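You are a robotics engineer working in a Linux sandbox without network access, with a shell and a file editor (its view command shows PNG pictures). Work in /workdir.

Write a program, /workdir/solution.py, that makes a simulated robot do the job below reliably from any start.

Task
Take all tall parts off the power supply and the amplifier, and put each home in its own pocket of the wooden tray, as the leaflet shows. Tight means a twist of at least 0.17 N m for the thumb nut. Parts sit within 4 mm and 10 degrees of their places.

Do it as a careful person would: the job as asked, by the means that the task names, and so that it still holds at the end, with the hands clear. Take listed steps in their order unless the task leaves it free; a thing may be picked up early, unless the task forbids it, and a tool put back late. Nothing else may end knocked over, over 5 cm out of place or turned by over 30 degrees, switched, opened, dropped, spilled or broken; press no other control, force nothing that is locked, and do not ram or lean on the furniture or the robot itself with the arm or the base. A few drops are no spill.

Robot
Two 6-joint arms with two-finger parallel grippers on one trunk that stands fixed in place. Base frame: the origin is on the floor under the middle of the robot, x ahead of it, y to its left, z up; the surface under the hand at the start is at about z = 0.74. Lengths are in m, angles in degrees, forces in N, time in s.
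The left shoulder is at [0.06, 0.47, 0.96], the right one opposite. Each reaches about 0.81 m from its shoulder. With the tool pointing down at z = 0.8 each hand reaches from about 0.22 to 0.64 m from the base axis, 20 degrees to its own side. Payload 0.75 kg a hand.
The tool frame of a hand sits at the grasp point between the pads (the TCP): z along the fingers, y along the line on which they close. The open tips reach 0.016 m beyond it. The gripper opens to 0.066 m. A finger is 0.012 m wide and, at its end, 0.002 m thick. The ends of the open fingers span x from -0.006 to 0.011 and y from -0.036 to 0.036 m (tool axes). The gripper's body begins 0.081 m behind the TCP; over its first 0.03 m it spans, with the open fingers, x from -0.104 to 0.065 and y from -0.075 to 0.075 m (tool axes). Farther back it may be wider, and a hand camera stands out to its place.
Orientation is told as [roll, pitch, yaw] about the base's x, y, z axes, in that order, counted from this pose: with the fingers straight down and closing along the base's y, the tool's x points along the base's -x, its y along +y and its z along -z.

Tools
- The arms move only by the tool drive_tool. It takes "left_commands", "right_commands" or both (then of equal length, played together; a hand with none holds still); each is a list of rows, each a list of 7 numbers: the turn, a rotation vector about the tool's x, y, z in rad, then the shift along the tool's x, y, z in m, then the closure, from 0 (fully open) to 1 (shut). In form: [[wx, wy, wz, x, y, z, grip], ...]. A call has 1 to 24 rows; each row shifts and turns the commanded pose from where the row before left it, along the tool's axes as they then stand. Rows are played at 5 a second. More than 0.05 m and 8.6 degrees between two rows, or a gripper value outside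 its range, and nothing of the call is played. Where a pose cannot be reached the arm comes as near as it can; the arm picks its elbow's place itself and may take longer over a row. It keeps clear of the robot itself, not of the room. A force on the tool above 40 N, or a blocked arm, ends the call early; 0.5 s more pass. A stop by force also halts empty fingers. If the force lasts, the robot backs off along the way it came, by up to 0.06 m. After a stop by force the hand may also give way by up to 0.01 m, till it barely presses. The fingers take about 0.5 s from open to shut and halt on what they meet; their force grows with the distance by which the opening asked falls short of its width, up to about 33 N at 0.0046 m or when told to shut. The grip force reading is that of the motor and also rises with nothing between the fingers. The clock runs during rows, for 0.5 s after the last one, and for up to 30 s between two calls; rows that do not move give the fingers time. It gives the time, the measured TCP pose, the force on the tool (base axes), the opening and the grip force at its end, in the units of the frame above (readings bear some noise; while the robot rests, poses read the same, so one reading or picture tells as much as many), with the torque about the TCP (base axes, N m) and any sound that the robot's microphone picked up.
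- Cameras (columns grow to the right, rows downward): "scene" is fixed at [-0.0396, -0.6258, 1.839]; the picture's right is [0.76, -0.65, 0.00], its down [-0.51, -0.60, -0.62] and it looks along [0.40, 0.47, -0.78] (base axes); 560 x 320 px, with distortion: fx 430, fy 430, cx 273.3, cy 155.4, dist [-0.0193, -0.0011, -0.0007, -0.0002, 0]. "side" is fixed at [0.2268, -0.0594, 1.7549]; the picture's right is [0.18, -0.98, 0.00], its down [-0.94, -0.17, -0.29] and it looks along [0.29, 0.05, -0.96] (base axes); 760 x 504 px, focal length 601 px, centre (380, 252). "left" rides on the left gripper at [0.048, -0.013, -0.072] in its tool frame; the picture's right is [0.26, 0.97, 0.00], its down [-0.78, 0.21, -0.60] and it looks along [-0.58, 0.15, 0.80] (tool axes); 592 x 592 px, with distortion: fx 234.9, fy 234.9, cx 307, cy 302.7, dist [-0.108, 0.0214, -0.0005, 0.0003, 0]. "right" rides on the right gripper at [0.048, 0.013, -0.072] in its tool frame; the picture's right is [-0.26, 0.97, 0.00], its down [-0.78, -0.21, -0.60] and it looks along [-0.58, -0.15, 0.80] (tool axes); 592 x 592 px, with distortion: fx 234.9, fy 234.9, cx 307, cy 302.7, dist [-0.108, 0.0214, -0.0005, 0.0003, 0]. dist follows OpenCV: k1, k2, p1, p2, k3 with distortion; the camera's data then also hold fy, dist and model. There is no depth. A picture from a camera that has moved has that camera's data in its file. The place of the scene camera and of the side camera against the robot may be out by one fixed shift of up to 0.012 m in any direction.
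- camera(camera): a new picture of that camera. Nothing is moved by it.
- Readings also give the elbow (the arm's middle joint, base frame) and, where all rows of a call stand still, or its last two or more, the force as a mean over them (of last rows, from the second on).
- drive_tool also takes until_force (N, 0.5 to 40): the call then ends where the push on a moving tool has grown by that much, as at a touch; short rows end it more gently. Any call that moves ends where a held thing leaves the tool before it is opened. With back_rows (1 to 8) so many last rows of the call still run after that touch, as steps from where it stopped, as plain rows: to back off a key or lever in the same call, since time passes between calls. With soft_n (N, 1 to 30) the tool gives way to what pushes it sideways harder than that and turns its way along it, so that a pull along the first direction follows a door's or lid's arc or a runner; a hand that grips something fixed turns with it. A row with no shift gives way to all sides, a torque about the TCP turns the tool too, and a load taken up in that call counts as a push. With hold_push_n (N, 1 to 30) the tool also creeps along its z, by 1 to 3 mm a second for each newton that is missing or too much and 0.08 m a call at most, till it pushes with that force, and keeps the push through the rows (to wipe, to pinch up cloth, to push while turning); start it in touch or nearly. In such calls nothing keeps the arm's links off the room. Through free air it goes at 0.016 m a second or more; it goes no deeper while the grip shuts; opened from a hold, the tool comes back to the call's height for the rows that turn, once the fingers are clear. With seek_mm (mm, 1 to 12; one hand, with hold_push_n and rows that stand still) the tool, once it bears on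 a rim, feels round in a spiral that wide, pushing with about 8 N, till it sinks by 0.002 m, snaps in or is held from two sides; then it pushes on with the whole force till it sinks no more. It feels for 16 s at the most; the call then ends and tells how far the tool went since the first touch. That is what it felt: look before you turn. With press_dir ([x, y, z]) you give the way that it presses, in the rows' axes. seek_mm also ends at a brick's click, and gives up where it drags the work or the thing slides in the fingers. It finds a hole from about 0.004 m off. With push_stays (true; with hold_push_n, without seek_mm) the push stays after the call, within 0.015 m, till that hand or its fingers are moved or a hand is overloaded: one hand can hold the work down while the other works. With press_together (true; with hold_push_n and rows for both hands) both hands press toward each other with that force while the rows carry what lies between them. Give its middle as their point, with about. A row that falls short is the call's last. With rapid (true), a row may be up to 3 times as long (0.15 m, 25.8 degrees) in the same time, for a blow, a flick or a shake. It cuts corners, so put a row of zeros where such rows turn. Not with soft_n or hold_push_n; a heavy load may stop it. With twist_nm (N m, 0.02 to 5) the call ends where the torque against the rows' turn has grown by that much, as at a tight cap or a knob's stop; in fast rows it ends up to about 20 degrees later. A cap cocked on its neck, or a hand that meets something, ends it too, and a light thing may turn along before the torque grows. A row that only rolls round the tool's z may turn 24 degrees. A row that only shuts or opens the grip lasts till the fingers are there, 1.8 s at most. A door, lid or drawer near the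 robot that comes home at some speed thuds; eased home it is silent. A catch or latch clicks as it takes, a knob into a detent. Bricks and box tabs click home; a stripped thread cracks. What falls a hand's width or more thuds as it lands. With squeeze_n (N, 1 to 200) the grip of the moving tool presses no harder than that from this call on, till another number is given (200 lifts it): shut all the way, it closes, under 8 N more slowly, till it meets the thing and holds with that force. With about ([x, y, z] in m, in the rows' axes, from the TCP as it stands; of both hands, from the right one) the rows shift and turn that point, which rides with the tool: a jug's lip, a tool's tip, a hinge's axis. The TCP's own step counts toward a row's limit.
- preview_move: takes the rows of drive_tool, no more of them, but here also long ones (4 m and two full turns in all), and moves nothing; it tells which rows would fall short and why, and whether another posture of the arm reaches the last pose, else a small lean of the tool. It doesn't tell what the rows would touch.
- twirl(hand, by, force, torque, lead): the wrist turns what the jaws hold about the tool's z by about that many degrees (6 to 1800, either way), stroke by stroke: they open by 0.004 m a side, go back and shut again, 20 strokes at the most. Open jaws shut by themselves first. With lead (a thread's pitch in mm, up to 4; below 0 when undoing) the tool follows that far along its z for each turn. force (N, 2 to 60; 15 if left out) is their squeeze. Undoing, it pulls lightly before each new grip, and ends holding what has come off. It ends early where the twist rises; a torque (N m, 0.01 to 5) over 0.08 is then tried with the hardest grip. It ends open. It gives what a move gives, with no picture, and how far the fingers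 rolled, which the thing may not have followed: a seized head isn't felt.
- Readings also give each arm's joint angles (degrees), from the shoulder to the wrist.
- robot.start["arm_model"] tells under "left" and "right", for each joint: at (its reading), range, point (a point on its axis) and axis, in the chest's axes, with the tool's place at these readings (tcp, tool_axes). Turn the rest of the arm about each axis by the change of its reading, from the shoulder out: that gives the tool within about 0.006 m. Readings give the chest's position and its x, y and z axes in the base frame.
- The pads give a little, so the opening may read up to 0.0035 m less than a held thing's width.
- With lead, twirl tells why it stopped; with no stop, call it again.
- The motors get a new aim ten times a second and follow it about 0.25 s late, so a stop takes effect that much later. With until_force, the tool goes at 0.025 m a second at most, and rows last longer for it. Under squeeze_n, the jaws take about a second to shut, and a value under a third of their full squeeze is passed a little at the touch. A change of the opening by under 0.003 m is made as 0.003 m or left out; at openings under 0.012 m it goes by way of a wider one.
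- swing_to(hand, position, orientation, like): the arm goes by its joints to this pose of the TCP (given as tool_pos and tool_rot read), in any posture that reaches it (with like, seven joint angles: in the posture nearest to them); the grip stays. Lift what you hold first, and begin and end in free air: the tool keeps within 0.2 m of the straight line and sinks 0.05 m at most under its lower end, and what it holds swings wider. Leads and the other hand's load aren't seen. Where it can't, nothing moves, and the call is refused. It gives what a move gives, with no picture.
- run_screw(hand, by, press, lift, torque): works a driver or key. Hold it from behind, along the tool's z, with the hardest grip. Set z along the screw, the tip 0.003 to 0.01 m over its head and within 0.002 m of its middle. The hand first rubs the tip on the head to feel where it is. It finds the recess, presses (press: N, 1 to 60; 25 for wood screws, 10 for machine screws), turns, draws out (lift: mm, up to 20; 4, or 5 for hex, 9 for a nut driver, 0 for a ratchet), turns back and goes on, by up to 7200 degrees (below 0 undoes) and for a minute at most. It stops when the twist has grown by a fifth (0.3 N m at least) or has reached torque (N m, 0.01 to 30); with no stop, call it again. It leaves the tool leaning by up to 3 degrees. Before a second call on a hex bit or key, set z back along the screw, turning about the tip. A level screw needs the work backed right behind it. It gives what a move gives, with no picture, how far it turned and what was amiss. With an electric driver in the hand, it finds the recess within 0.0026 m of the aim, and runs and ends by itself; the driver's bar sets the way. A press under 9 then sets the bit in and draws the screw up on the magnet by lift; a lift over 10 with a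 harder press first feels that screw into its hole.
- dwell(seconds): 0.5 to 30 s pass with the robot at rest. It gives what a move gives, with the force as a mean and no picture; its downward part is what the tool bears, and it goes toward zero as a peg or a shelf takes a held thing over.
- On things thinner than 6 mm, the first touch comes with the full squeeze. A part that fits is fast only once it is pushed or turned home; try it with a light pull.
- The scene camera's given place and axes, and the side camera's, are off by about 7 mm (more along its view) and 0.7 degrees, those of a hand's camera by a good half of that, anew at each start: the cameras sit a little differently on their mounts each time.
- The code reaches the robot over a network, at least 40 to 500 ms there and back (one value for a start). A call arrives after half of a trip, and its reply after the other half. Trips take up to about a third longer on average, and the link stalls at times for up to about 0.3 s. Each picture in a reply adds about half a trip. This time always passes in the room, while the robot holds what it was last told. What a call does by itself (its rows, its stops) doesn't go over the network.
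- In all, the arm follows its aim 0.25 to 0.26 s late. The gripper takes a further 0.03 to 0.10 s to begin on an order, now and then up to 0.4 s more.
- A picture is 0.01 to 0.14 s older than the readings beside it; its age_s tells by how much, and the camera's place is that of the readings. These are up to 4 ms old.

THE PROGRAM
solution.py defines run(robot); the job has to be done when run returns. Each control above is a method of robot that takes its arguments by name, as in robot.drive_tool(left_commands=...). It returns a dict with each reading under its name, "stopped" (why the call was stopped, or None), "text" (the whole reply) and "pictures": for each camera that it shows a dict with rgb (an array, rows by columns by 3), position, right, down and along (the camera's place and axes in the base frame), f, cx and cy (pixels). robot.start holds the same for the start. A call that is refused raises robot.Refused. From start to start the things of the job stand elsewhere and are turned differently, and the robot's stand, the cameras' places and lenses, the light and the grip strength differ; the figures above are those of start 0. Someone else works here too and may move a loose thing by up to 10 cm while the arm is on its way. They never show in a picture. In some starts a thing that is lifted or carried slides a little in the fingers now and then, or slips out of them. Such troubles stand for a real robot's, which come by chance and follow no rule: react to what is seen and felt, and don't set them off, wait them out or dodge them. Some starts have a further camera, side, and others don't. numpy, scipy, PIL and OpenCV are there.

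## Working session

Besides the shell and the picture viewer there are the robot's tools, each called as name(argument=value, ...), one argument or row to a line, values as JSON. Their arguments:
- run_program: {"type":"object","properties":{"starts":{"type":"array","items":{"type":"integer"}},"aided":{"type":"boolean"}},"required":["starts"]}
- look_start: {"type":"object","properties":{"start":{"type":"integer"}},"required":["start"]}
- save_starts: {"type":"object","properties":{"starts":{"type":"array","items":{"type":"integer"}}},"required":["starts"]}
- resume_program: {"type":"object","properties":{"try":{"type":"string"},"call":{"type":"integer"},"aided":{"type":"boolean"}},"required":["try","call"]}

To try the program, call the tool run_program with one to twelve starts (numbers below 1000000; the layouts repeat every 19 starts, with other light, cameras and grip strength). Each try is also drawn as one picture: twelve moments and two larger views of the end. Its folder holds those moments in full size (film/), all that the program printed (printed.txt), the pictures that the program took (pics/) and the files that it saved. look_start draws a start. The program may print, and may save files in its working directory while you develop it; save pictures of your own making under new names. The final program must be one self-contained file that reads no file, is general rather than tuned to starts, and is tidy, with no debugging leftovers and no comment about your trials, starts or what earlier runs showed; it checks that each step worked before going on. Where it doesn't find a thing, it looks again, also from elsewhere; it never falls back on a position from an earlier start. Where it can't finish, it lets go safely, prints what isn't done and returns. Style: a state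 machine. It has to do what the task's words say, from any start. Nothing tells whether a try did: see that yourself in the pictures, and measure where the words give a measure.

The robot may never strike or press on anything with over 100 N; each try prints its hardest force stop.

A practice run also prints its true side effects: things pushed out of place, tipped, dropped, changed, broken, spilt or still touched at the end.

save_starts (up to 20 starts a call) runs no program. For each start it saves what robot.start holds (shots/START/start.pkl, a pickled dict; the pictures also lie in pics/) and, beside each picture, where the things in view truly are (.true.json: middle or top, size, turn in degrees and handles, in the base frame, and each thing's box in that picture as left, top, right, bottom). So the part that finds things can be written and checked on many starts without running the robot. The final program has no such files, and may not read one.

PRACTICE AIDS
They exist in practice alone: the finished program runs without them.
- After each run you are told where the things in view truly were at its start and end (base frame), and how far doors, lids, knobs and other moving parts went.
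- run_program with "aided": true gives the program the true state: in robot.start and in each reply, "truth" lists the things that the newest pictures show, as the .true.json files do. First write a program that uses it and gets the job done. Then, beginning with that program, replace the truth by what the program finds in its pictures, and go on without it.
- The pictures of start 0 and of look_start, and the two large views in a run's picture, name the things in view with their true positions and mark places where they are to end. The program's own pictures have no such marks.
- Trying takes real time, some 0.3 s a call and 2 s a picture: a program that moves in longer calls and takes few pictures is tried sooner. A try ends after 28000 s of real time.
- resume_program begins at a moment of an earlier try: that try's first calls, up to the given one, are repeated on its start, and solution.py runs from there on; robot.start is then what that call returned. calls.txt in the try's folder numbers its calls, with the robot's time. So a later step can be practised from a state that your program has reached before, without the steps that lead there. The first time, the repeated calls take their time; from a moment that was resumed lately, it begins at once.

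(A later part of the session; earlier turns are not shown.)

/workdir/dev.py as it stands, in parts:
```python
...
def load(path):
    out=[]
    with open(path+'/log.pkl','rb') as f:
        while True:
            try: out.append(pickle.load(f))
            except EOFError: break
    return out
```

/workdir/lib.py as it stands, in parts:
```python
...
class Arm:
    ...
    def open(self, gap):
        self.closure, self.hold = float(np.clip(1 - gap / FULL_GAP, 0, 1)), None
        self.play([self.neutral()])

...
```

```bash
cd /workdir && python3 rv.py 027_start5478 473 481 raw && cat src/f_plan.py && grep -n "PLAY\b" src/[abc]*.py && grep -n -B2 -A28 "^def finger_shape\|^FINGER_TIP" src/b_models.py | head -90
```

```text
# ---------------------------------------------------------------- planning

BITE = 3 * MM
PINCH = FINGER_TIP - UP * BITE
PLAY, TIGHT_PLAY = 4 * MM, 2 * MM
RELAY_COST, LEANING_COST, AWKWARD = 2.5, 10, 14
MOST_GRASPS = 80


@dataclass
class Stance:
    """A pose near the part's own that the closing fingers may take it for, given against its own;
    how much wider the part is that way, the room that each finger leaves beside it, and what it costs."""
    offset: np.ndarray
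    wider: float = 0.0
    play: float = PLAY
    cost: float = 0.0


@dataclass
class Leg:
    """One carry: the tool's pose on the part, and the part's place at the end."""
    cost: float
    hand: str
    stance: Stance
    grasp: np.ndarray
    width: float
    goal: Place
    pocket: tuple


@dataclass
class Grasps:
    """poses[i, j] is the tool in the part's frame; those of one i differ by the part's symmetry."""
    poses: np.ndarray
    widths: np.ndarray
    costs: np.ndarray

    def __getitem__(self, which):
        return Grasps(self.poses[which], self.widths[which], self.costs[which])


def grasps_round(kind, grips):
    """Every lean of the tool about these grips, each a pose whose y is the closing line, a width and a cost."""
    poses, widths, costs = [], [], []
    for (grip, width, cost), lean in itertools.product(grips, range(-170, 181, 10)):
        for flip in (0, math.pi)[:1 if kind.symmetry != 1 and abs(grip[2, 1]) < 0.5 else 2]:
            R = tool_rotation(flip, lean * DEG)
            poses.append(kind.turns @ grip @ pose(R, -R @ PINCH))
            widths.append(width)
            costs.append(cost)
    return Grasps(np.array(poses), np.array(widths), np.array(costs))


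@functools.cache
def usual_grasps(kind):
    return grasps_round(kind, [(flat_pose(0, 0, height * MM, heading * DEG), width * MM, 0.5 * rank)
                               for rank, (heading, width, height) in enumerate(kind.grips)])


@functools.cache
def spare_grasps(kind):
    """Grasps along each of the part's axes, also off its middle, wherever the pads meet its full width."""
    size, grips = np.ptp(kind.corners, axis=0), []
    for R in (np.eye(3), rot_x(math.pi / 2), rot_z(math.pi / 2))[:3 if kind.symmetry else 2]:
        x, width, z = np.abs(size @ R)
        for a, b in itertools.product((0, -1, 1), repeat=2):
            grip = pose(R, kind.middle + R @ np.clip((0.3 * a * x, 0, 0.3 * b * z), -0.025, 0.025))
            pads = apply(grip, np.outer((-1, 1), (0, width / 2 - MM, 0)))
            if width < 0.058 and (np.min([body.distance(pads) for body in kind.shape.bodies], 0) < 0).all():
                grips.append((grip, width.round(4), 1 + abs(a) + abs(b)))
    return grasps_round(kind, grips)


def fall_into_pocket(grasp):
    """How far above a pocket's floor a part hangs when the fingertips meet the tray."""
    return max(0.0, POCKET_DEPTH - apply(grasp, both_fingers(0.02))[:, 2].min())


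def posture_costs(shoulder, poses):
    """How awkward each tool pose is for an arm; infinite where it can't be taken and left upward."""
    R = poses[:, :3, :3]
    wrist = poses[:, :3, 3] - R[:, :, 2] * HAND_LENGTH - shoulder
    reach = np.maximum(np.linalg.norm(wrist, axis=1), np.linalg.norm(wrist + UP * 0.05, axis=1))
    lean = np.arccos(np.clip(-R[:, 2, 2], -1, 1))
    costs = np.full(len(poses), np.inf)
    possible = np.flatnonzero((reach < 0.597) & (reach > 0.25) & (lean < 56 * DEG))
    q = backward(pose(None, -shoulder) @ poses[possible]).T
    within = (np.abs(q[3]) < 100 * DEG) & (q[4] > 22 * DEG) & (q[4] < 118 * DEG) & (np.abs(q[5]) < 160 * DEG)
    cost = ((lean[possible] / (32 * DEG)) ** 2 + (np.maximum(reach[possible] - 0.572, 0) / 0.018) ** 2
            + 0.5 * (q[5] / math.pi) ** 2 + 0.6 * (q[3] / (90 * DEG)) ** 2 + 3 * np.maximum(q[4] - 105 * DEG, 0))
    costs[possible] = np.where(within, cost, np.inf)
    return costs


def crowding_costs(relief, poses, gap):
    """How near the hand comes to other things in each pose; infinite where it would touch."""
    fingers, costs = both_fingers(min(FULL_GAP, gap)), np.zeros(len(poses))
    for points, margin, height, cost in ((fingers, 1, -0.3, np.inf), (BODY_POINTS, 4, 3, np.inf),
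                                         (fingers, 2, -0.3, 4), (fingers, 4, -0.3, 0.8), (fingers, 8, -0.3, 0.2),
                                         (BODY_POINTS, 8, 7, 0.8), (BODY_POINTS, 16, 12, 0.3)):
        clear = np.flatnonzero(np.isfinite(costs))
        costs[clear] += np.where(relief.room(poses[clear], points, margin) < height * MM, cost, 0)
    return costs


class Planner:
    """Finds a part's next carry: home if one grasp serves at both ends, else to a put-down
    from where the other hand or another grasp takes it on."""

    def __init__(self, bench, part):
        self.bench, self.part, self.kind = bench, part, part.kind
        self.relief = Relief(bench, but=part)
        self.start = bench.pose_of(part)
        self.pockets = bench.free_pockets(part)
        self.homes = np.array([bench.home(pocket) for pocket in self.pockets])
        self.covered = np.where(self.relief.room(self.homes, 0.9 * self.kind.cloud, 0) < -MM, np.inf, 0)
        self.relays = {}

    def costs(self, places, grasps, longest_fall=None, room=2 * PLAY):
        """Costs as [hand, place, sort of grasp, symmetric turn]; with longest_fall, the places are the pockets."""
        if len(places) > 20:
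            return np.concatenate([self.costs(places[k:k + 20], grasps) for k in range(0, len(places), 20)], 1)
        poses, own = places[:, None, None] @ grasps.poses, grasps.costs / 2
        if longest_fall:
            falls = np.array([fall_into_pocket(turned[0]) for turned in grasps.poses])
            poses[..., 2, 3] += falls[:, None]
            own = own + np.where(falls < longest_fall, (falls / (3 * MM)) ** 2, np.inf) + self.covered[:, None]
        costs = np.array([posture_costs(self.bench.calibration.shoulders[hand], poses.reshape(-1, 4, 4))
                          for hand in HANDS]).reshape(2, *poses.shape[:3])
        for width in np.unique(grasps.widths):
            which = np.isfinite(costs).any(0) & (grasps.widths == width)[:, None]
            costs[:, which] += crowding_costs(self.relief, poses[which], width + room)
        for T in self.part.setbacks:
            near = np.linalg.norm(poses[..., :3, 3] - T[:3, 3], axis=-1) < 0.015
            costs += 2 * (near & ((poses[..., :3, :3] * T[:3, :3]).sum((-2, -1)) > 1 + 2 * math.cos(25 * DEG)))
        return costs + own[..., None]

    def stances(self, plays):
        """A loose part may be gripped higher up, and as if it lay level or a little turned."""
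        if self.part.state == "mounted":
            return [Stance(np.eye(4))]
        level = self.kind.levelled(self.start)
        poses = [self.start] + [self.kind.turned(level, rot_z(skew * DEG)) for skew in (0, 10, -10, 20, -20)]
        stances = []
        for T, rise, play in itertools.product(poses, (0, 2, 4), plays):
            angle = gap_between(T, self.start)[1]
            stances.append(Stance(inv(self.start) @ raised(T, rise * MM), 0.025 * angle, play,
                                  (angle / (9 * DEG)) ** 2 + (rise / 2) ** 2 + 3 * (play < PLAY)))
        return stances

    def put_downs(self, thorough):
        """Resting poses on free, level places, and how risky each is.  Unless the search is thorough,
        they are upright and where both hands reach."""
        attitudes = self.kind.attitudes((30 if thorough else 15) * DEG,
                                        self.kind.steady_sides()[:None if thorough else 1])
        shoulders, table = np.array(list(self.bench.calibration.shoulders.values())), inv(self.bench.table())
        places, risks = [], []
        for spot, room in self.relief.level_spots(45 if thorough else 30):
            reaches = np.linalg.norm((shoulders - spot)[:, :2], axis=1)
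            if reaches.max() < 0.7 or (thorough and reaches.min() < 0.66 and room > 0.035):
                there = pose(None, spot) @ attitudes
                points = self.kind.cloud @ there[:, :3, :3].transpose(0, 2, 1) + there[:, None, :3, 3]
                level = ((self.relief.under(points, 4) < spot[2] + 1e-4)
                         & (self.relief.under(points) > spot[2] - 1e-4)).all(1)
                edge = apply(table, points)[..., 0].min(1)
                rolls = (there[:, 2, 2] < 0.5) & (not self.kind.symmetry)
                risk = (3 * np.exp(-edge / 0.02) + (0.4 + 4 * rolls) * np.exp(-edge / 0.05)
                        + (0.2 + rolls) * (spot[2] > TABLE_Z + MM) + 1.0 * (there[:, 2, 2] < 0.5)
                        + 0.4 * (self.relief.under(points, 8) > spot[2] + MM).any(1))
                places += list(there[level & (edge > 3 * MM)])
                risks += list(risk[level & (edge > 3 * MM)])
        return np.array(places).reshape(-1, 4, 4), np.array(risks)

    def find_relays(self, thorough):
        """The put-downs, and the cost of getting home from each."""
        (places, risks), grasps = self.put_downs(thorough), usual_grasps(self.kind)
        each = self.costs(places, grasps).min(3)
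        holding = direct = self.costs(self.homes, grasps, 3.8 * MM).min((1, 3))
        for _ in range(4):
            onward = (each + holding[:, None]).min((0, 2)) + risks + RELAY_COST
            holding = np.minimum(direct, (each + onward[:, None]).min(1, initial=np.inf))
        relays, upright = [(places, onward)], places[:, 2, 2] > 0.5
        if thorough:
            relays += [(places[upright] @ leaning, onward[upright] + LEANING_COST) for leaning in self.kind.leanings()]
        places, onward = (np.concatenate(column) for column in zip(*relays))
        return places[np.isfinite(onward)], onward[np.isfinite(onward)]

    def cheapest(self, grasps, stances, pick, places, there, onward, pockets=None):
        """pick holds the costs of taking the part, as [hand, stance, sort of grasp, symmetric turn]."""
        total = pick.min((1, 3))[:, None] + there.min(3) + onward[:, None]
        h, k, i = np.unravel_index(total.argmin(), total.shape)
        s, j = np.unravel_index(pick[h, :, i].argmin(), pick[h, :, i].shape)
        goal = places[k] @ grasps.poses[i, there[h, k, i].argmin()] @ inv(grasps.poses[i, j])
        return Leg(total[h, k, i], HANDS[h], stances[s], grasps.poses[i, j], grasps.widths[i],
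                   self.bench.place(self.kind, goal), pockets and pockets[k])

    def best_leg(self, grasps, stances, pick, longest_fall, home=True):
        at_home = self.costs(self.homes, grasps, longest_fall)
        leg = self.cheapest(grasps, stances, pick, self.homes, at_home, np.array([0 if home else np.inf]), self.pockets)
        for thorough, enough in ((False, RELAY_COST + 1), (True, 4 * RELAY_COST)):
            if leg.cost > pick.min() + enough:
                self.relays[thorough] = places, onward = self.relays.get(thorough) or self.find_relays(thorough)
                if len(places):
                    relay = self.cheapest(grasps, stances, pick, places, self.costs(places, grasps), onward)
                    leg = min(leg, relay, key=lambda option: option.cost)
        return leg

    def leg_with(self, grasps, plays):
        stances = self.stances(plays)
        pick = np.concatenate([
            self.costs((self.start @ stance.offset)[None], grasps, room=stance.wider + 2 * stance.play) + stance.cost
            for stance in stances], 1)
        best = np.argsort(pick.min((0, 1, 3)))[:MOST_GRASPS]
        return self.best_leg(grasps[best], stances, pick[:, :, best], 3.8 * MM)

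    def plan(self):
        """The best leg for a part that stands on the bench."""
        grasps = usual_grasps(self.kind)
        if self.part.state == "mounted":
            upright = (grasps.poses[:, 0, 2, 2] < -0.999) & (grasps.costs == 0)
            return self.leg_with(grasps[upright] if self.kind.name == "nut" else grasps, [PLAY])
        leg = self.leg_with(grasps, [PLAY])
        if leg.cost > AWKWARD:
            others = self.leg_with(grasps, [TIGHT_PLAY]), self.leg_with(spare_grasps(self.kind), [PLAY, TIGHT_PLAY])
            leg = min(leg, *others, key=lambda option: option.cost)
        return leg

    def plan_held(self, arm, width, home):
        """The best leg for the way in which an arm holds the part; home tells whether it may end in a pocket."""
        grasps = Grasps(self.kind.turns[None] @ arm.hold.grasp, np.array([width]), np.zeros(1))
        pick = np.full((2, 1, *grasps.poses.shape[:2]), np.inf)
        pick[HANDS.index(arm.hand), 0, 0, 0] = 0
        return self.best_leg(grasps, [Stance(np.eye(4))], pick, 6.5 * MM, home)
```

View /workdir/v/rv.png

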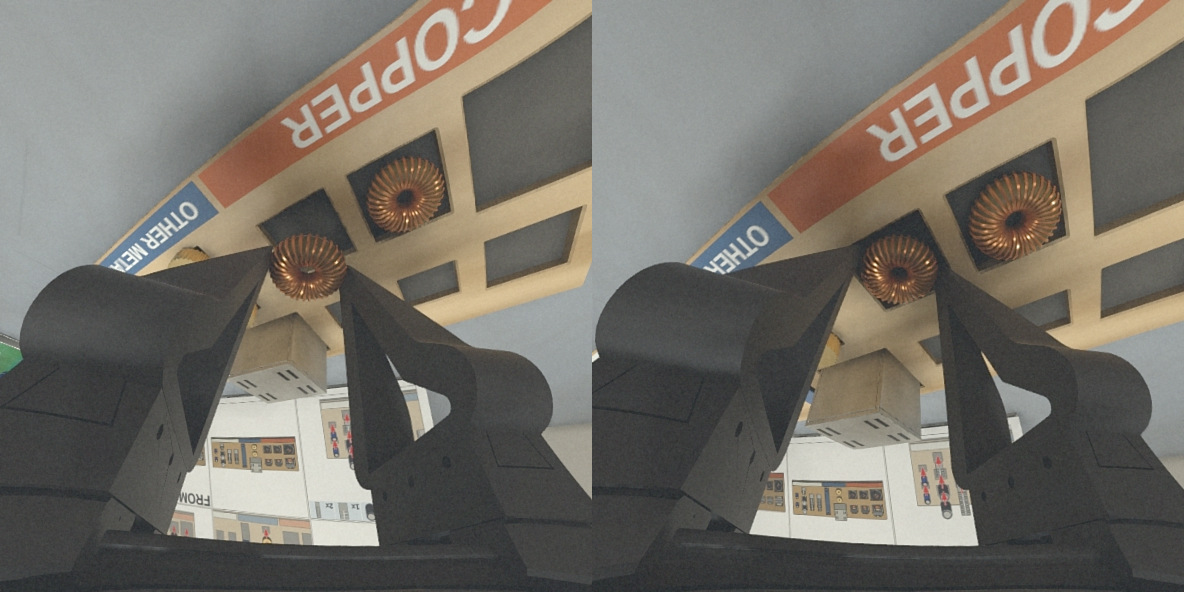

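```bash
cd /workdir; ls runs | grep -E "^0(1[6-9]|2)" | tr '\n' ' '; cat > t_open.py <<'EOF'
"""openings: asked against reached, and how far the hand rose in the next call"""
import pickle,sys,glob,os,re,numpy as np
from multiprocessing import Pool
def scan(d):
    out=[]; calls=[]
    with open(d+'/log.pkl','rb') as f:
        while True:
            try: c,kw,r,n=pickle.load(f)
            except Exception: break
            if c=='drive_tool' and 'refused' not in r:
                h='left' if 'left_commands' in kw else 'right'; rows=np.array(kw[h+'_commands'])
                calls.append((n,h,rows[-1,6],len(rows),r[h+'_finger_gap'],np.array(r[h+'_tool_pos']),r['t'],r[h+'_grip_force']))
    kinds={}; k=''
    for line in open(d+'/log.txt'):
        m=re.match(r'\s+=>>? \d+s (.*?) (mounted|loose|held) \w+ lean (-?\d+) cost \S+ (.*)',line)
        if m: k=m.group(1)+(' home' if 'home' in m.group(4) else ' relay')+' lean '+m.group(3)
        m=re.match(r'\s+release (\d+)',line)
        if m: kinds[int(m.group(1))+2]=k
    last={}
    for i,(n,h,g,rows,gap,p,t,gf) in enumerate(calls):
        if h in last and g<last[h][2]-1e-6 and i+1<len(calls):
            nx=calls[i+1]
            out.append((os.path.basename(d),n,kinds.get(n,''),last[h][4]*1e3,66*(1-g),gap*1e3,nx[4]*1e3,(nx[5]-p)*1e3,gf))
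        last[h]=calls[i]
    return out
if __name__=='__main__':
    ds=[d for a in sys.argv[1:] for d in sorted(glob.glob('runs/%s_*'%a)) if os.path.exists(d+'/log.pkl')]
    res=sum(Pool(4).map(scan,ds),[]); pickle.dump(res,open('v/open.pkl','wb'))
    short=np.array([r[4]-r[5] for r in res]); print(len(ds),'runs',len(res),'openings; releases',sum(bool(r[2]) for r in res))
    print(np.histogram(short,[-9,-1,-.5,0,.5,1,1.5,2,3,5,10,70]))
    for r in res:
        if r[4]-r[5]>1.0 and (r[2] or r[4]-r[6]>1): print(r[0],r[1],r[2],'from %.1f asked %.1f got %.1f next %.1f'%r[3:7],r[7].round(0),'gf',r[8])
EOF
python3 t_open.py 020 021 022 025 027 | tail -70
```

```text
016_start40 016_start42 016_start43 016_start44 016_start46 016_start48 017_start60 017_start61 017_start67 017_start68 017_start71 017_start72 018_start67 018_start71 019_start81 019_start86 020_start106 020_start107 020_start108 020_start110 020_start111 020_start113 021_start119 021_start123 021_start127 021_start130 021_start135 021_start139 022_start119 023_start200 023_start201 023_start202 023_start203 023_start204 023_start205 023_start206 023_start207 023_start208 023_start209 024_start210 024_start211 024_start212 024_start213 024_start214 024_start215 024_start216 024_start217 024_start218 025_start300 025_start302 025_start303 025_start308 025_start311 025_start313 026_start5011 026_start5123 026_start5247 026_start5360 026_start5478 026_start5592 026_start5705 026_start5819 026_start5934 026_start6046 026_start6161 026_start6283 027_start5478 027_start5934 21 runs 1462 openings; releases 498
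(array([  0,  71, 450, 855,  62,   1,   3,  13,   5,   1,   1]), array([-9. , -1. , -0.5,  0. ,  0.5,  1. ,  1.5,  2. ,  3. ,  5. , 10. ,
       70. ]))
020_start106 476 narrow coil home lean 0 from 31.1 asked 41.0 got 36.3 next 41.1 [-0. -1. 34.] gf 0.0
020_start110 823  from 63.7 asked 66.0 got 63.7 next 63.7 [-162. -376.  317.] gf 0.0
020_start111 391 narrow coil home lean 30 from 32.4 asked 41.0 got 38.6 next 41.6 [ 0.  1. 38.] gf 0.0
020_start113 356 narrow coil home lean 0 from 31.2 asked 41.0 got 36.2 next 41.3 [-0.  1. 34.] gf 0.1
020_start113 706  from 63.8 asked 66.0 got 63.8 next 63.8 [-153. -377.  314.] gf 0.0
021_start119 485 wide coil home lean 20 from 42.9 asked 53.0 got 51.1 next 52.9 [-1. -1. 34.] gf 0.1
021_start127 1092  from 64.8 asked 66.0 got 64.8 next 64.8 [-259.  210.  343.] gf 0.0
021_start127 1132  from 64.0 asked 66.0 got 64.0 next 64.0 [-225. -234.  330.] gf 0.0
021_start130 500 narrow coil home lean 0 from 30.8 asked 41.0 got 36.3 next 41.0 [-0. -1. 35.] gf 0.1
021_start130 814  from 64.4 asked 66.0 got 64.4 next 64.4 [-269.  216.  339.] gf 0.0
021_start130 837  from 64.0 asked 66.0 got 64.0 next 64.0 [-218. -233.  324.] gf 0.0
021_start139 1001  from 63.8 asked 66.0 got 63.8 next 63.8 [-290. -215.  316.] gf 0.1
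025_start300 544 narrow coil home lean 0 from 31.1 asked 41.0 got 36.1 next 41.2 [ 2.  0. 35.] gf 0.0
025_start300 1216  from 63.8 asked 66.0 got 63.8 next 63.8 [-175.  257.  341.] gf 0.0
025_start300 1256  from 63.8 asked 66.0 got 63.8 next 63.8 [-148. -367.  337.] gf 0.1
025_start302 1084  from 63.9 asked 66.0 got 63.9 next 63.9 [ -11. -110.  234.] gf 0.0
025_start302 1112  from 63.9 asked 66.0 got 63.9 next 63.9 [-225.  215.  321.] gf 0.0
025_start303 967  from 63.7 asked 66.0 got 63.7 next 63.7 [-155. -370.  317.] gf 0.0
025_start303 1020  from 63.7 asked 66.0 got 63.7 next 63.7 [-191.  218.  336.] gf 0.2
025_start303 1067  from 64.4 asked 66.0 got 64.4 next 64.4 [-156. -404.  302.] gf 0.1
025_start313 387 narrow coil home lean 0 from 32.4 asked 41.0 got 36.3 next 41.3 [ 1.  1. 35.] gf 0.1
025_start313 1140  from 64.0 asked 66.0 got 64.0 next 64.0 [-167. -404.  318.] gf 0.0
027_start5478 478 narrow coil home lean 10 from 32.5 asked 41.0 got 36.0 next 36.0 [-9.  7.  1.] gf 0.0
027_start5478 480  from 36.0 asked 66.0 got 36.2 next 36.2 [-10.   8.   0.] gf 0.1
```

```bash
cd /workdir && awk '/^INSPECT/{p=1} /left:/{print; p=0} p' runs/027_start5934/log.txt | grep -E "INSPECT|coil|left:" | cut -c1-120; ./lg.sh 027_start5934 484 493 NOTHING | head -30; grep -n "def clearness" -A6 src/b_models.py; grep -n "def right_way_round" -A22 src/c_vision.py; grep -n "^class Ring" -A32 src/b_models.py
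```

```text
INSPECT 364 t 834
  left: [3, 4] []
INSPECT 599 t 1218
    fit wide coil [602, 604, 607] 0.39 258 | 2.0 -2.6 0.5 | -0.0 0.0 0.0
    fit wide coil [602, 604, 607] 0.42 258 | 2.1 -2.8 1.4 | 1.0 0.7 0.0
    fit narrow coil [602, 604, 607] 0.37 172 | -1.0 -1.1 0.4 | 0.0 -0.0 0.0
    fit narrow coil [602, 604, 607] 0.46 172 | -1.2 -0.8 1.8 | 2.4 -3.0 0.0
    fit narrow coil [610, 612, 615] 0.43 158 | 2.8 -2.2 0.3 | -0.0 0.0 0.0
    fit narrow coil [610, 612, 615] 0.43 161 | 2.2 -2.0 1.3 | 3.1 1.9 0.0
  left: [3, 4] [('narrow coil', 'lost')]
INSPECT 637 t 1306
    fit wide coil [640, 642, 645] 0.38 258 | 2.3 -2.4 0.5 | 0.0 0.1 0.0
    fit wide coil [640, 642, 645] 0.44 258 | 2.5 -2.3 1.3 | 0.0 2.5 0.0
    fit narrow coil [640, 642, 645] 0.39 172 | -1.2 -1.0 0.5 | 0.0 -0.0 0.0
    fit narrow coil [640, 642, 645] 0.48 172 | -1.5 -0.7 2.2 | 1.0 -0.1 -0.0
    fit narrow coil [648, 650, 652] 0.41 157 | 3.0 -2.1 0.1 | -0.1 -0.0 0.0
    fit narrow coil [648, 650, 652] 0.38 161 | 2.3 -1.6 1.3 | 1.1 2.2 0.0
  left: [3, 4] [('narrow coil', 'lost'), ('narrow coil', 'lost')]
INSPECT 684 t 1418
    fit wide coil [687, 689, 692] 0.38 258 | 2.3 -2.6 0.5 | 0.0 -0.0 0.0
    fit wide coil [687, 689, 692] 0.41 258 | 2.5 -2.7 1.4 | 1.0 1.0 0.0
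    fit narrow coil [687, 689, 692] 0.39 172 | -0.9 -1.0 0.3 | -0.0 -0.0 0.0
    fit narrow coil [687, 689, 692] 0.47 172 | -1.2 -0.8 1.8 | 1.4 -2.1 0.0
    fit narrow coil [695, 697, 700] 0.40 161 | 2.7 -1.9 0.3 | -0.1 0.0 0.0
    fit narrow coil [695, 697, 700] 0.43 156 | 2.8 -2.6 0.9 | 4.8 4.5 0.0
  left: [4] []
INSPECT 872 t 1725
    fit wide coil [875, 877, 880] 0.40 258 | 2.3 -2.4 0.6 | 0.0 0.0 0.0
    fit wide coil [875, 877, 880] 0.43 258 | 2.3 -2.4 1.3 | -1.1 2.1 0.0
    fit narrow coil [875, 877, 880] 0.42 172 | -1.2 -1.0 0.5 | 0.0 -0.0 0.0
    fit narrow coil [875, 877, 880] 0.51 172 | -1.1 -0.7 1.4 | 3.3 -0.7 0.0
    fit narrow coil [883, 885, 888] 0.41 158 | 2.8 -2.1 0.1 | -0.1 0.0 0.0
    fit narrow coil [883, 885, 888] 0.40 161 | 2.6 -1.9 0.8 | 0.3 3.3 -0.0
  left: [] []
  set_down 485 t 1027
      miss -0.2 -0.2 -0.5 c 486
      miss 3.5 -1.7 3.1 c 487
  release 487 t 1031
      mark tray 492 0.65 150 0.2 0.1 -0.1 -0.0 -0.0 0.0
      mark supp 492 0.64 99 -0.3 0.2 0.3 0.0 0.1 -0.0
    fit wide coil [492] 0.44 86 | 3.4 -3.1 0.1 | -0.0 0.0 0.0
    fit wide coil [492] 0.47 86 | 3.4 -3.1 -0.0 | -0.9 1.7 0.0
  !! doubted at release wide coil 492
CHOOSE 492 t 1037
327:    def clearness(self, fit):
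328-        """How well a fit's edges show: about 1 for the part itself."""
329-        return fit.support / self.clarity if fit.count >= 25 else 0.0
330-
331-    def turned(self, T, R):
332-        """The pose turned about the part's middle and the base's axes."""
333-        return pose(R @ T[:3, :3], apply(T, self.middle) - R @ T[:3, :3] @ self.middle)
229:def right_way_round(sights, kind, T, top):
230-    """Of the poses that have the same outline, the one that the part's colours speak for.
231-    A reversible part's top is taken to point the given way."""
232-    if kind.reversible and T[:3, 2] @ top < 0:
233-        return kind.turned(T, rot_of(T[:3, 1] * math.pi))
234-    if not kind.paint:
235-        return T
236-    others = [kind.turned(T, rot_of(axis * math.pi)) for axis in T[:3, :3].T]
237-    scores = [paint_score(sights, kind, T) + 0.1] + [paint_score(sights, kind, other) for other in others]
238-    return ([T] + others)[np.argmax(scores)]
239-
240-
241-def overhead(view, middle, size, pitch):
242-    """The level plane through middle as seen from above: x to the right, y downward."""
243-    xs, ys = ((np.arange(round(extent / pitch)) + 0.5) * pitch - extent / 2 for extent in size)
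244-    points = np.stack(np.broadcast_arrays(xs[None, :], ys[:, None], 0.0), -1) + middle
245-    return view.sample(view.project(points)), points
246-
247-
248-def ground_colours(view, bodies, points):
249-    """The smoothed log colours at a grid of points, and which of the points are well in sight."""
250-    pixels = view.project(points)
251-    cell = np.clip(pixels, 0, view.size - 1).astype(np.int32)
92:class Ring:
93-    """A torus that lies flat; its tube is oval."""
94-
95-    def __init__(self, outer, inner, height):
96-        self.radius, self.tube = (outer + inner) / 2, (outer - inner) / 2
97-        self.middle, self.stretch = UP * height / 2, np.array([1, 1, height / 2 / self.tube])
98-        self.body = Convex(np.concatenate([
99-            radials(16) * (self.radius + self.tube * math.cos(a)) + self.middle * (1 + math.sin(a))
100-            for a in np.array([-90, -45, 0, 45, 90]) * DEG]) * MM)
101-
102-    def edges(self, eye, step):
103-        found, eye_rounded = [], (eye / MM - self.middle) / self.stretch
104-        for side in (1, -1) if abs(unit(eye / MM - self.middle)[2]) > 0.75 else (1,):
105-            radial = radials(round(2 * math.pi * (self.radius + side * self.tube) / step))
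106-            a, b = radial @ eye_rounded - self.radius, eye_rounded[2]
107-            angle = np.arctan2(b, a) - side * np.sign(b) * np.arccos(np.minimum(1, self.tube / np.hypot(a, b)))
108-            out = radial * np.cos(angle)[:, None] + UP * np.sin(angle)[:, None]
109-            at, out = (radial * self.radius + out * self.tube) * self.stretch + self.middle, unit(out / self.stretch)
110-            found.append(Edges(at * MM, unit(np.cross(out, eye / MM - at)), out, np.zeros(len(at), int)))
111-        return found
112-
113-
114-EDGE_STEP = 2.0
115-SIDE_COS = 0.6
116-
117-
118-class Shape:
119-    """A rigid thing: solids, and marks that are seen on them from above, from below and from either side in x."""
120-
121-    def __init__(self, solids=(), above=(), below=(), beside=((), ())):
122-        self.solids = solids
123-        faces = (above, UP, 0), (below, -UP, 0), (beside[0], (1, 0, 0), SIDE_COS), (beside[1], (-1, 0, 0), SIDE_COS)
124-        self.marks = [(joined(marks), normal, least) for marks, normal, least in faces if marks]
```

```bash
cd /workdir && cat > t_coil.py <<'EOF'
"""set-downs in pockets: miss over the pocket, miss after the push, offset seen after release"""
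import sys,glob,re,numpy as np,collections
S=collections.defaultdict(list)
for d in [d for a in sys.argv[2:] for d in sorted(glob.glob('runs/%s_*'%a))]:
    try: L=open(d+'/log.txt').read().split('\n')
    except OSError: continue
    k=None; st=None
    for l in L:
        m=re.match(r'\s+=>>? \d+s (.*?) (mounted|loose|held) (\w+) lean (-?\d+) cost \S+ (.*)',l)
        if m: k=(m.group(1),m.group(3),int(m.group(4))) if 'home' in m.group(5) else None
        m=re.match(r'\s*(\w+) \d+ t \d+',l)
        if m:
            st=m.group(1)
            if st=='set_down': ms=[]; done=False
        if st=='set_down' and 'miss' in l and '!!' not in l: ms.append([float(x) for x in l.split()[1:4]])
        if st=='release' and k and l.startswith('    fit') and not done:
            done=True; off=[float(x) for x in l.split('|')[1].split()]
            S[k[0]].append(ms[-2][:3]+ms[-1][:3]+off[:2])
            if sys.argv[1] in k[0]: print(d[5:].replace('start',''),k[0][:4],k[1][0],k[2],'over',ms[-2],'down',ms[-1],'seen',off[:2],'%.1f'%np.hypot(*off[:2]))
for k,v in S.items():
    v=np.array(v); r=lambda a: np.percentile(np.hypot(*a.T),[50,90,100]).round(1)
    print(k,len(v),'over',r(v[:,:2]),'down',r(v[:,3:5]),'seen',r(v[:,6:8]),'seen-down',r(v[:,6:8]-v[:,3:5]))
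EOF
python3 t_coil.py coil 020 021 022 027
```

```text
020_106 narr r -30 over [0.4, -1.2, 0.1] down [-0.3, -0.2, -0.2] seen [-1.1, 1.8] 2.1
020_106 narr l 0 over [0.2, -0.4, 0.3] down [2.5, -2.8, 1.4] seen [1.3, 2.0] 2.4
020_106 wide l 0 over [0.2, 0.4, -1.2] down [0.9, -1.1, 1.1] seen [2.1, -1.6] 2.6
020_107 narr r 30 over [0.2, -0.3, 1.5] down [-1.0, -0.1, 2.4] seen [0.8, 1.1] 1.4
020_107 narr l 0 over [-1.0, 0.0, -1.3] down [0.3, -1.2, 3.7] seen [0.4, -1.4] 1.5
020_107 wide l 0 over [-0.4, 0.1, -1.3] down [1.3, -0.8, 0.1] seen [2.4, -2.1] 3.2
020_108 narr l 0 over [0.6, 0.3, -0.8] down [1.9, 0.1, 1.1] seen [1.8, -0.4] 1.8
020_108 narr l 10 over [0.1, -0.7, 0.1] down [0.5, 2.3, -0.6] seen [2.0, -0.8] 2.2
020_108 wide l 0 over [0.3, -0.7, 1.6] down [-0.2, -1.8, 0.0] seen [-0.4, -2.4] 2.4
020_110 narr r 0 over [2.0, 0.7, 0.7] down [0.3, 0.3, 3.5] seen [1.4, 1.7] 2.2
020_110 narr r 0 over [1.1, 1.5, 2.7] down [2.0, 1.1, 3.2] seen [1.8, 2.1] 2.8
020_110 wide r 10 over [0.8, 0.2, 2.4] down [2.8, 1.3, 0.5] seen [2.3, 1.1] 2.5
020_111 narr r 30 over [0.3, -0.1, 0.1] down [0.6, -0.2, 1.9] seen [0.6, -0.1] 0.6
020_111 narr l 0 over [0.1, 0.5, -2.0] down [2.3, -0.5, 1.6] seen [1.6, -0.2] 1.6
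020_111 wide l 0 over [-0.5, -0.3, -0.4] down [-0.5, -1.8, 1.3] seen [0.1, -1.4] 1.4
020_113 narr r 0 over [-0.1, -0.8, -0.8] down [1.0, 1.0, 0.6] seen [2.4, 1.3] 2.7
020_113 narr r 0 over [0.3, 0.4, -1.7] down [-0.5, -0.0, -0.0] seen [-0.0, 1.3] 1.3
020_113 wide r 0 over [0.7, 1.2, -0.1] down [0.3, 0.2, 0.5] seen [1.3, -0.0] 1.3
021_119 narr r 0 over [0.1, 0.1, -0.2] down [1.0, 1.2, 3.1] seen [1.9, 1.0] 2.1
021_119 narr r 10 over [0.1, -0.4, -1.3] down [1.4, -0.1, 1.1] seen [2.1, -0.2] 2.1
021_119 wide r 20 over [0.1, 0.4, 0.1] down [0.2, 0.9, 1.7] seen [1.8, 1.6] 2.4
021_123 narr r 0 over [-0.1, 0.1, 1.8] down [-0.7, -0.2, -0.3] seen [-0.2, -0.2] 0.3
021_123 narr r 0 over [0.5, 0.4, -0.3] down [-1.2, 0.5, 0.4] seen [-1.5, -0.2] 1.5
021_123 wide r 10 over [0.2, -0.7, -0.1] down [0.3, -0.5, 6.5] seen [1.6, 0.2] 1.6
021_127 narr l 0 over [-0.4, -0.4, 1.7] down [-1.4, 0.6, 2.0] seen [-1.5, 0.3] 1.5
021_127 narr l 10 over [-0.3, -0.3, 0.2] down [1.2, -0.4, 2.4] seen [2.0, -0.9] 2.2
021_127 wide l 10 over [-0.6, -0.5, 0.1] down [1.7, -0.5, 0.3] seen [2.3, -1.3] 2.6
021_130 narr r 30 over [-0.6, 0.2, 0.8] down [0.2, -0.3, 0.9] seen [0.2, -0.2] 0.3
021_130 narr l 0 over [0.1, -0.9, 0.2] down [0.9, -1.0, -0.1] seen [-0.9, -1.2] 1.5
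021_130 wide l 0 over [-0.2, 0.4, 0.5] down [0.3, -0.6, 0.3] seen [2.0, -1.1] 2.3
021_135 narr r 20 over [-0.3, -0.5, -0.7] down [1.5, 0.7, 1.5] seen [2.2, 0.3] 2.2
021_135 narr r 30 over [0.7, -0.3, -0.3] down [-0.4, -0.4, 3.9] seen [1.0, 0.8] 1.3
021_135 wide l 0 over [-0.2, -0.8, -0.4] down [1.0, -3.0, 1.1] seen [2.8, -2.5] 3.8
021_139 narr l 10 over [1.1, 0.2, 1.2] down [-0.2, -1.0, -0.8] seen [-0.8, -0.4] 0.9
021_139 narr l 10 over [0.6, 0.4, 0.5] down [-0.1, -1.8, 0.4] seen [0.4, -0.5] 0.6
021_139 wide l 0 over [1.1, 0.3, 1.2] down [-0.0, -0.7, -0.4] seen [1.2, -0.7] 1.4
027_5478 narr l 10 over [0.6, -1.0, 1.6] down [-0.2, 0.5, -0.4] seen [1.3, 0.3] 1.3
027_5478 narr l 10 over [0.5, 0.2, -1.5] down [0.4, -0.3, 1.4] seen [1.2, 2.3] 2.6
027_5478 wide l 0 over [0.7, -0.6, 0.6] down [0.0, 0.1, 0.7] seen [0.5, -0.9] 1.0
027_5934 narr l 10 over [-0.4, -0.4, -0.5] down [-0.3, -0.6, 0.4] seen [-0.8, -0.6] 1.0
027_5934 narr l 17 over [-0.0, 0.6, -1.1] down [0.7, 0.2, 2.7] seen [2.6, -2.1] 3.3
027_5934 wide l 0 over [-0.2, -0.2, -0.5] down [3.5, -1.7, 3.1] seen [3.4, -3.1] 4.6
027_5934 wide l 3 over [-0.6, -0.2, -0.6] down [3.7, -1.5, 0.4] seen [2.9, -1.9] 3.5
nut 28 over [0.6 2.1 3.1] down [0.8 1.3 2.2] seen [1.1 1.6 2. ] seen-down [0.8 1.6 1.8]
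brace 16 over [0.9 1.9 3.1] down [1.4 2.6 2.9] seen [1.2 2.4 2.8] seen-down [2.  2.8 3.5]
cover 15 over [0.9 1.7 2.5] down [1.4 2.2 2.4] seen [1.3 2.1 2.7] seen-down [1.3 2.  2.5]
narrow coil 28 over [0.6 1.2 2.1] down [1.3 2.3 3.8] seen [1.6 2.6 3.3] seen-down [1.  2.8 4.9]
wide coil 15 over [0.7 1.1 1.4] down [1.5 3.6 4. ] seen [2.4 3.6 4.6] seen-down [1.2 1.8 1.9]
choke 32 over [0.8 1.7 3. ] down [1.2 2.  3. ] seen [1.5 1.9 3.1] seen-down [0.8 1.6 4.4]
transformer 14 over [0.5 0.9 1.2] down [0.8 1.4 2.3] seen [0.9 1.4 2.1] seen-down [0.5 0.8 0.8]
short block 14 over [0.8 1.6 1.7] down [1.5 2.3 2.4] seen [1.6 1.9 2.1] seen-down [0.4 0.9 2.9]
slim capacitor 29 over [0.6 1.  2.6] down [0.8 1.6 5.4] seen [0.9 1.7 2.5] seen-down [0.8 1.5 4.9]
long block 28 over [0.8 1.7 2.5] down [1.1 1.9 2.5] seen [1.4 2.  2.3] seen-down [0.5 1.9 2.3]
fat capacitor 28 over [0.9 1.3 2.3] down [1.  2.1 3.4] seen [0.9 2.2 2.4] seen-down [0.9 1.8 2.5]
```

```bash
cd /workdir && cat ed.py; cat xres.py | head -30; sed -n 1,45p dev.py; sed -n 292,327p src/b_models.py
```

```text
"""tiny edit helper: edit(path); sub(a,b); cut(a,b,new); files are written at once"""
S={}
def edit(path): S['p']='/workdir/src/'+path+'.py' if '.' not in path else path; S['s']=open(S['p']).read()
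def _w(): open(S['p'],'w').write(S['s'])
def sub(a,b,n=1):
    if S['s'].count(a)!=n: print('!! FAILED',S['p'],S['s'].count(a),repr(a[:70])); return
    S['s']=S['s'].replace(a,b); _w()
def cut(a,b,new):
    s=S['s']
    if a not in s or (b and b not in s[s.index(a):]): print('!! FAILED',S['p'],repr(a[:50]),repr(b)); return
    i=s.index(a); j=s.index(b,i) if b else len(s)
    S['s']=s[:i]+new+s[j:]; _w()
# dev only: go on from a moment of an earlier try, with a fresh survey
RUN='021_start119'
def run(robot):
    t0=time.time(); robot=R[0]=Logged(robot,log)
    robot.start=dict(pickle.load(open('/workdir/runs/%s/log.pkl'%RUN,'rb'))[2])
    job=J[0]=Job(robot)
    for arm in job.arms.values(): arm.picture()
    survey=job.survey
    def again():
        r=survey(); B=job.bench
        for p in B.parts:
            if p.kind.name=='nut': pk=B.free_pockets(p)[0]; B.put(p,B.home(pk),'home',pk)
            if p.kind.name=='brace': B.put(p,flat_pose(.53,.21,.75,1.5),'lost'); p.before=None
        B.parts[:]=[p for p in B.parts]; job.steps=[2]
        return r
    job.survey=again
    try: job.run()
    finally: log('real %.0f cpu %.0f sim %.0f'%(time.time()-t0,time.process_time(),R[0].t))
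"""dev helpers: logging proxy for the robot"""
import pickle, numpy as np, time
class Logged:
    def __init__(s, robot, log=print):
        s._r=robot; s.start=robot.start; s.Refused=robot.Refused; s._f=open('log.pkl','wb'); s.n=0; s.t=0; s.log=log; s.truth=[]; s.open_last=None
        pickle.dump(('start',{},robot.start,''),s._f); s._f.flush()
    def __getattr__(s,name):
        f=getattr(s._r,name)
        def g(**kw):
            if s.open_last and name=='drive_tool':
                rows=kw.get('left_commands') or kw['right_commands']
                if not np.any(np.array(rows[-1][:6])>1e-9):
                    for row in rows[-s.open_last[0]:]: row[6]=s.open_last[1]
                    s.open_last=None
            try: r=f(**kw)
            except s.Refused as e:
                pickle.dump((name,kw,{'refused':str(e)},s.n),s._f); s._f.flush(); raise
            s.n+=1; s.t=r.get('t',s.t)
            if name=='camera' and r.get('truth'):
                th=r['truth']; s.truth=th['things'] if isinstance(th,dict) and 'things' in th else th
            if r.get('heard'): s.log('      heard',r['heard'],s.n)
            pickle.dump((name,kw,r,s.n),s._f); s._f.flush(); return r
        return g
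def load(path):
    out=[]
    with open(path+'/log.pkl','rb') as f:
        while True:
            try: out.append(pickle.load(f))
            except EOFError: break
    return out
    shape: Shape
    grips: tuple
    symmetry: int
    clarity: float
    tints: tuple
    reversible: bool = False
    paint: tuple = ()

    def corners(self):
        return Convex(np.concatenate([body.corners for body in self.shape.bodies])).corners

    def cloud(self):
        """Points all over it."""
        points = []
        for body in self.shape.bodies:
            grid = np.array(list(itertools.product(*(np.linspace(a, b, 2 + int((b - a) / 0.009))
                                                     for a, b in zip(body.corners.min(0), body.corners.max(0))))))
            points += [body.corners, grid[body.distance(grid) < 1e-6]]
        return np.unique(np.concatenate(points).round(5), axis=0)

    def middle(self):
        return UP * self.corners[:, 2].max() / 2

    def radius(self):
        return np.linalg.norm(self.corners - self.middle, axis=1).max()

    def turns(self):
        count = self.symmetry or 24
        return np.array([pose(rot_z(2 * math.pi * k / count)) for k in range(count)])

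    def clearness(self, fit):
```

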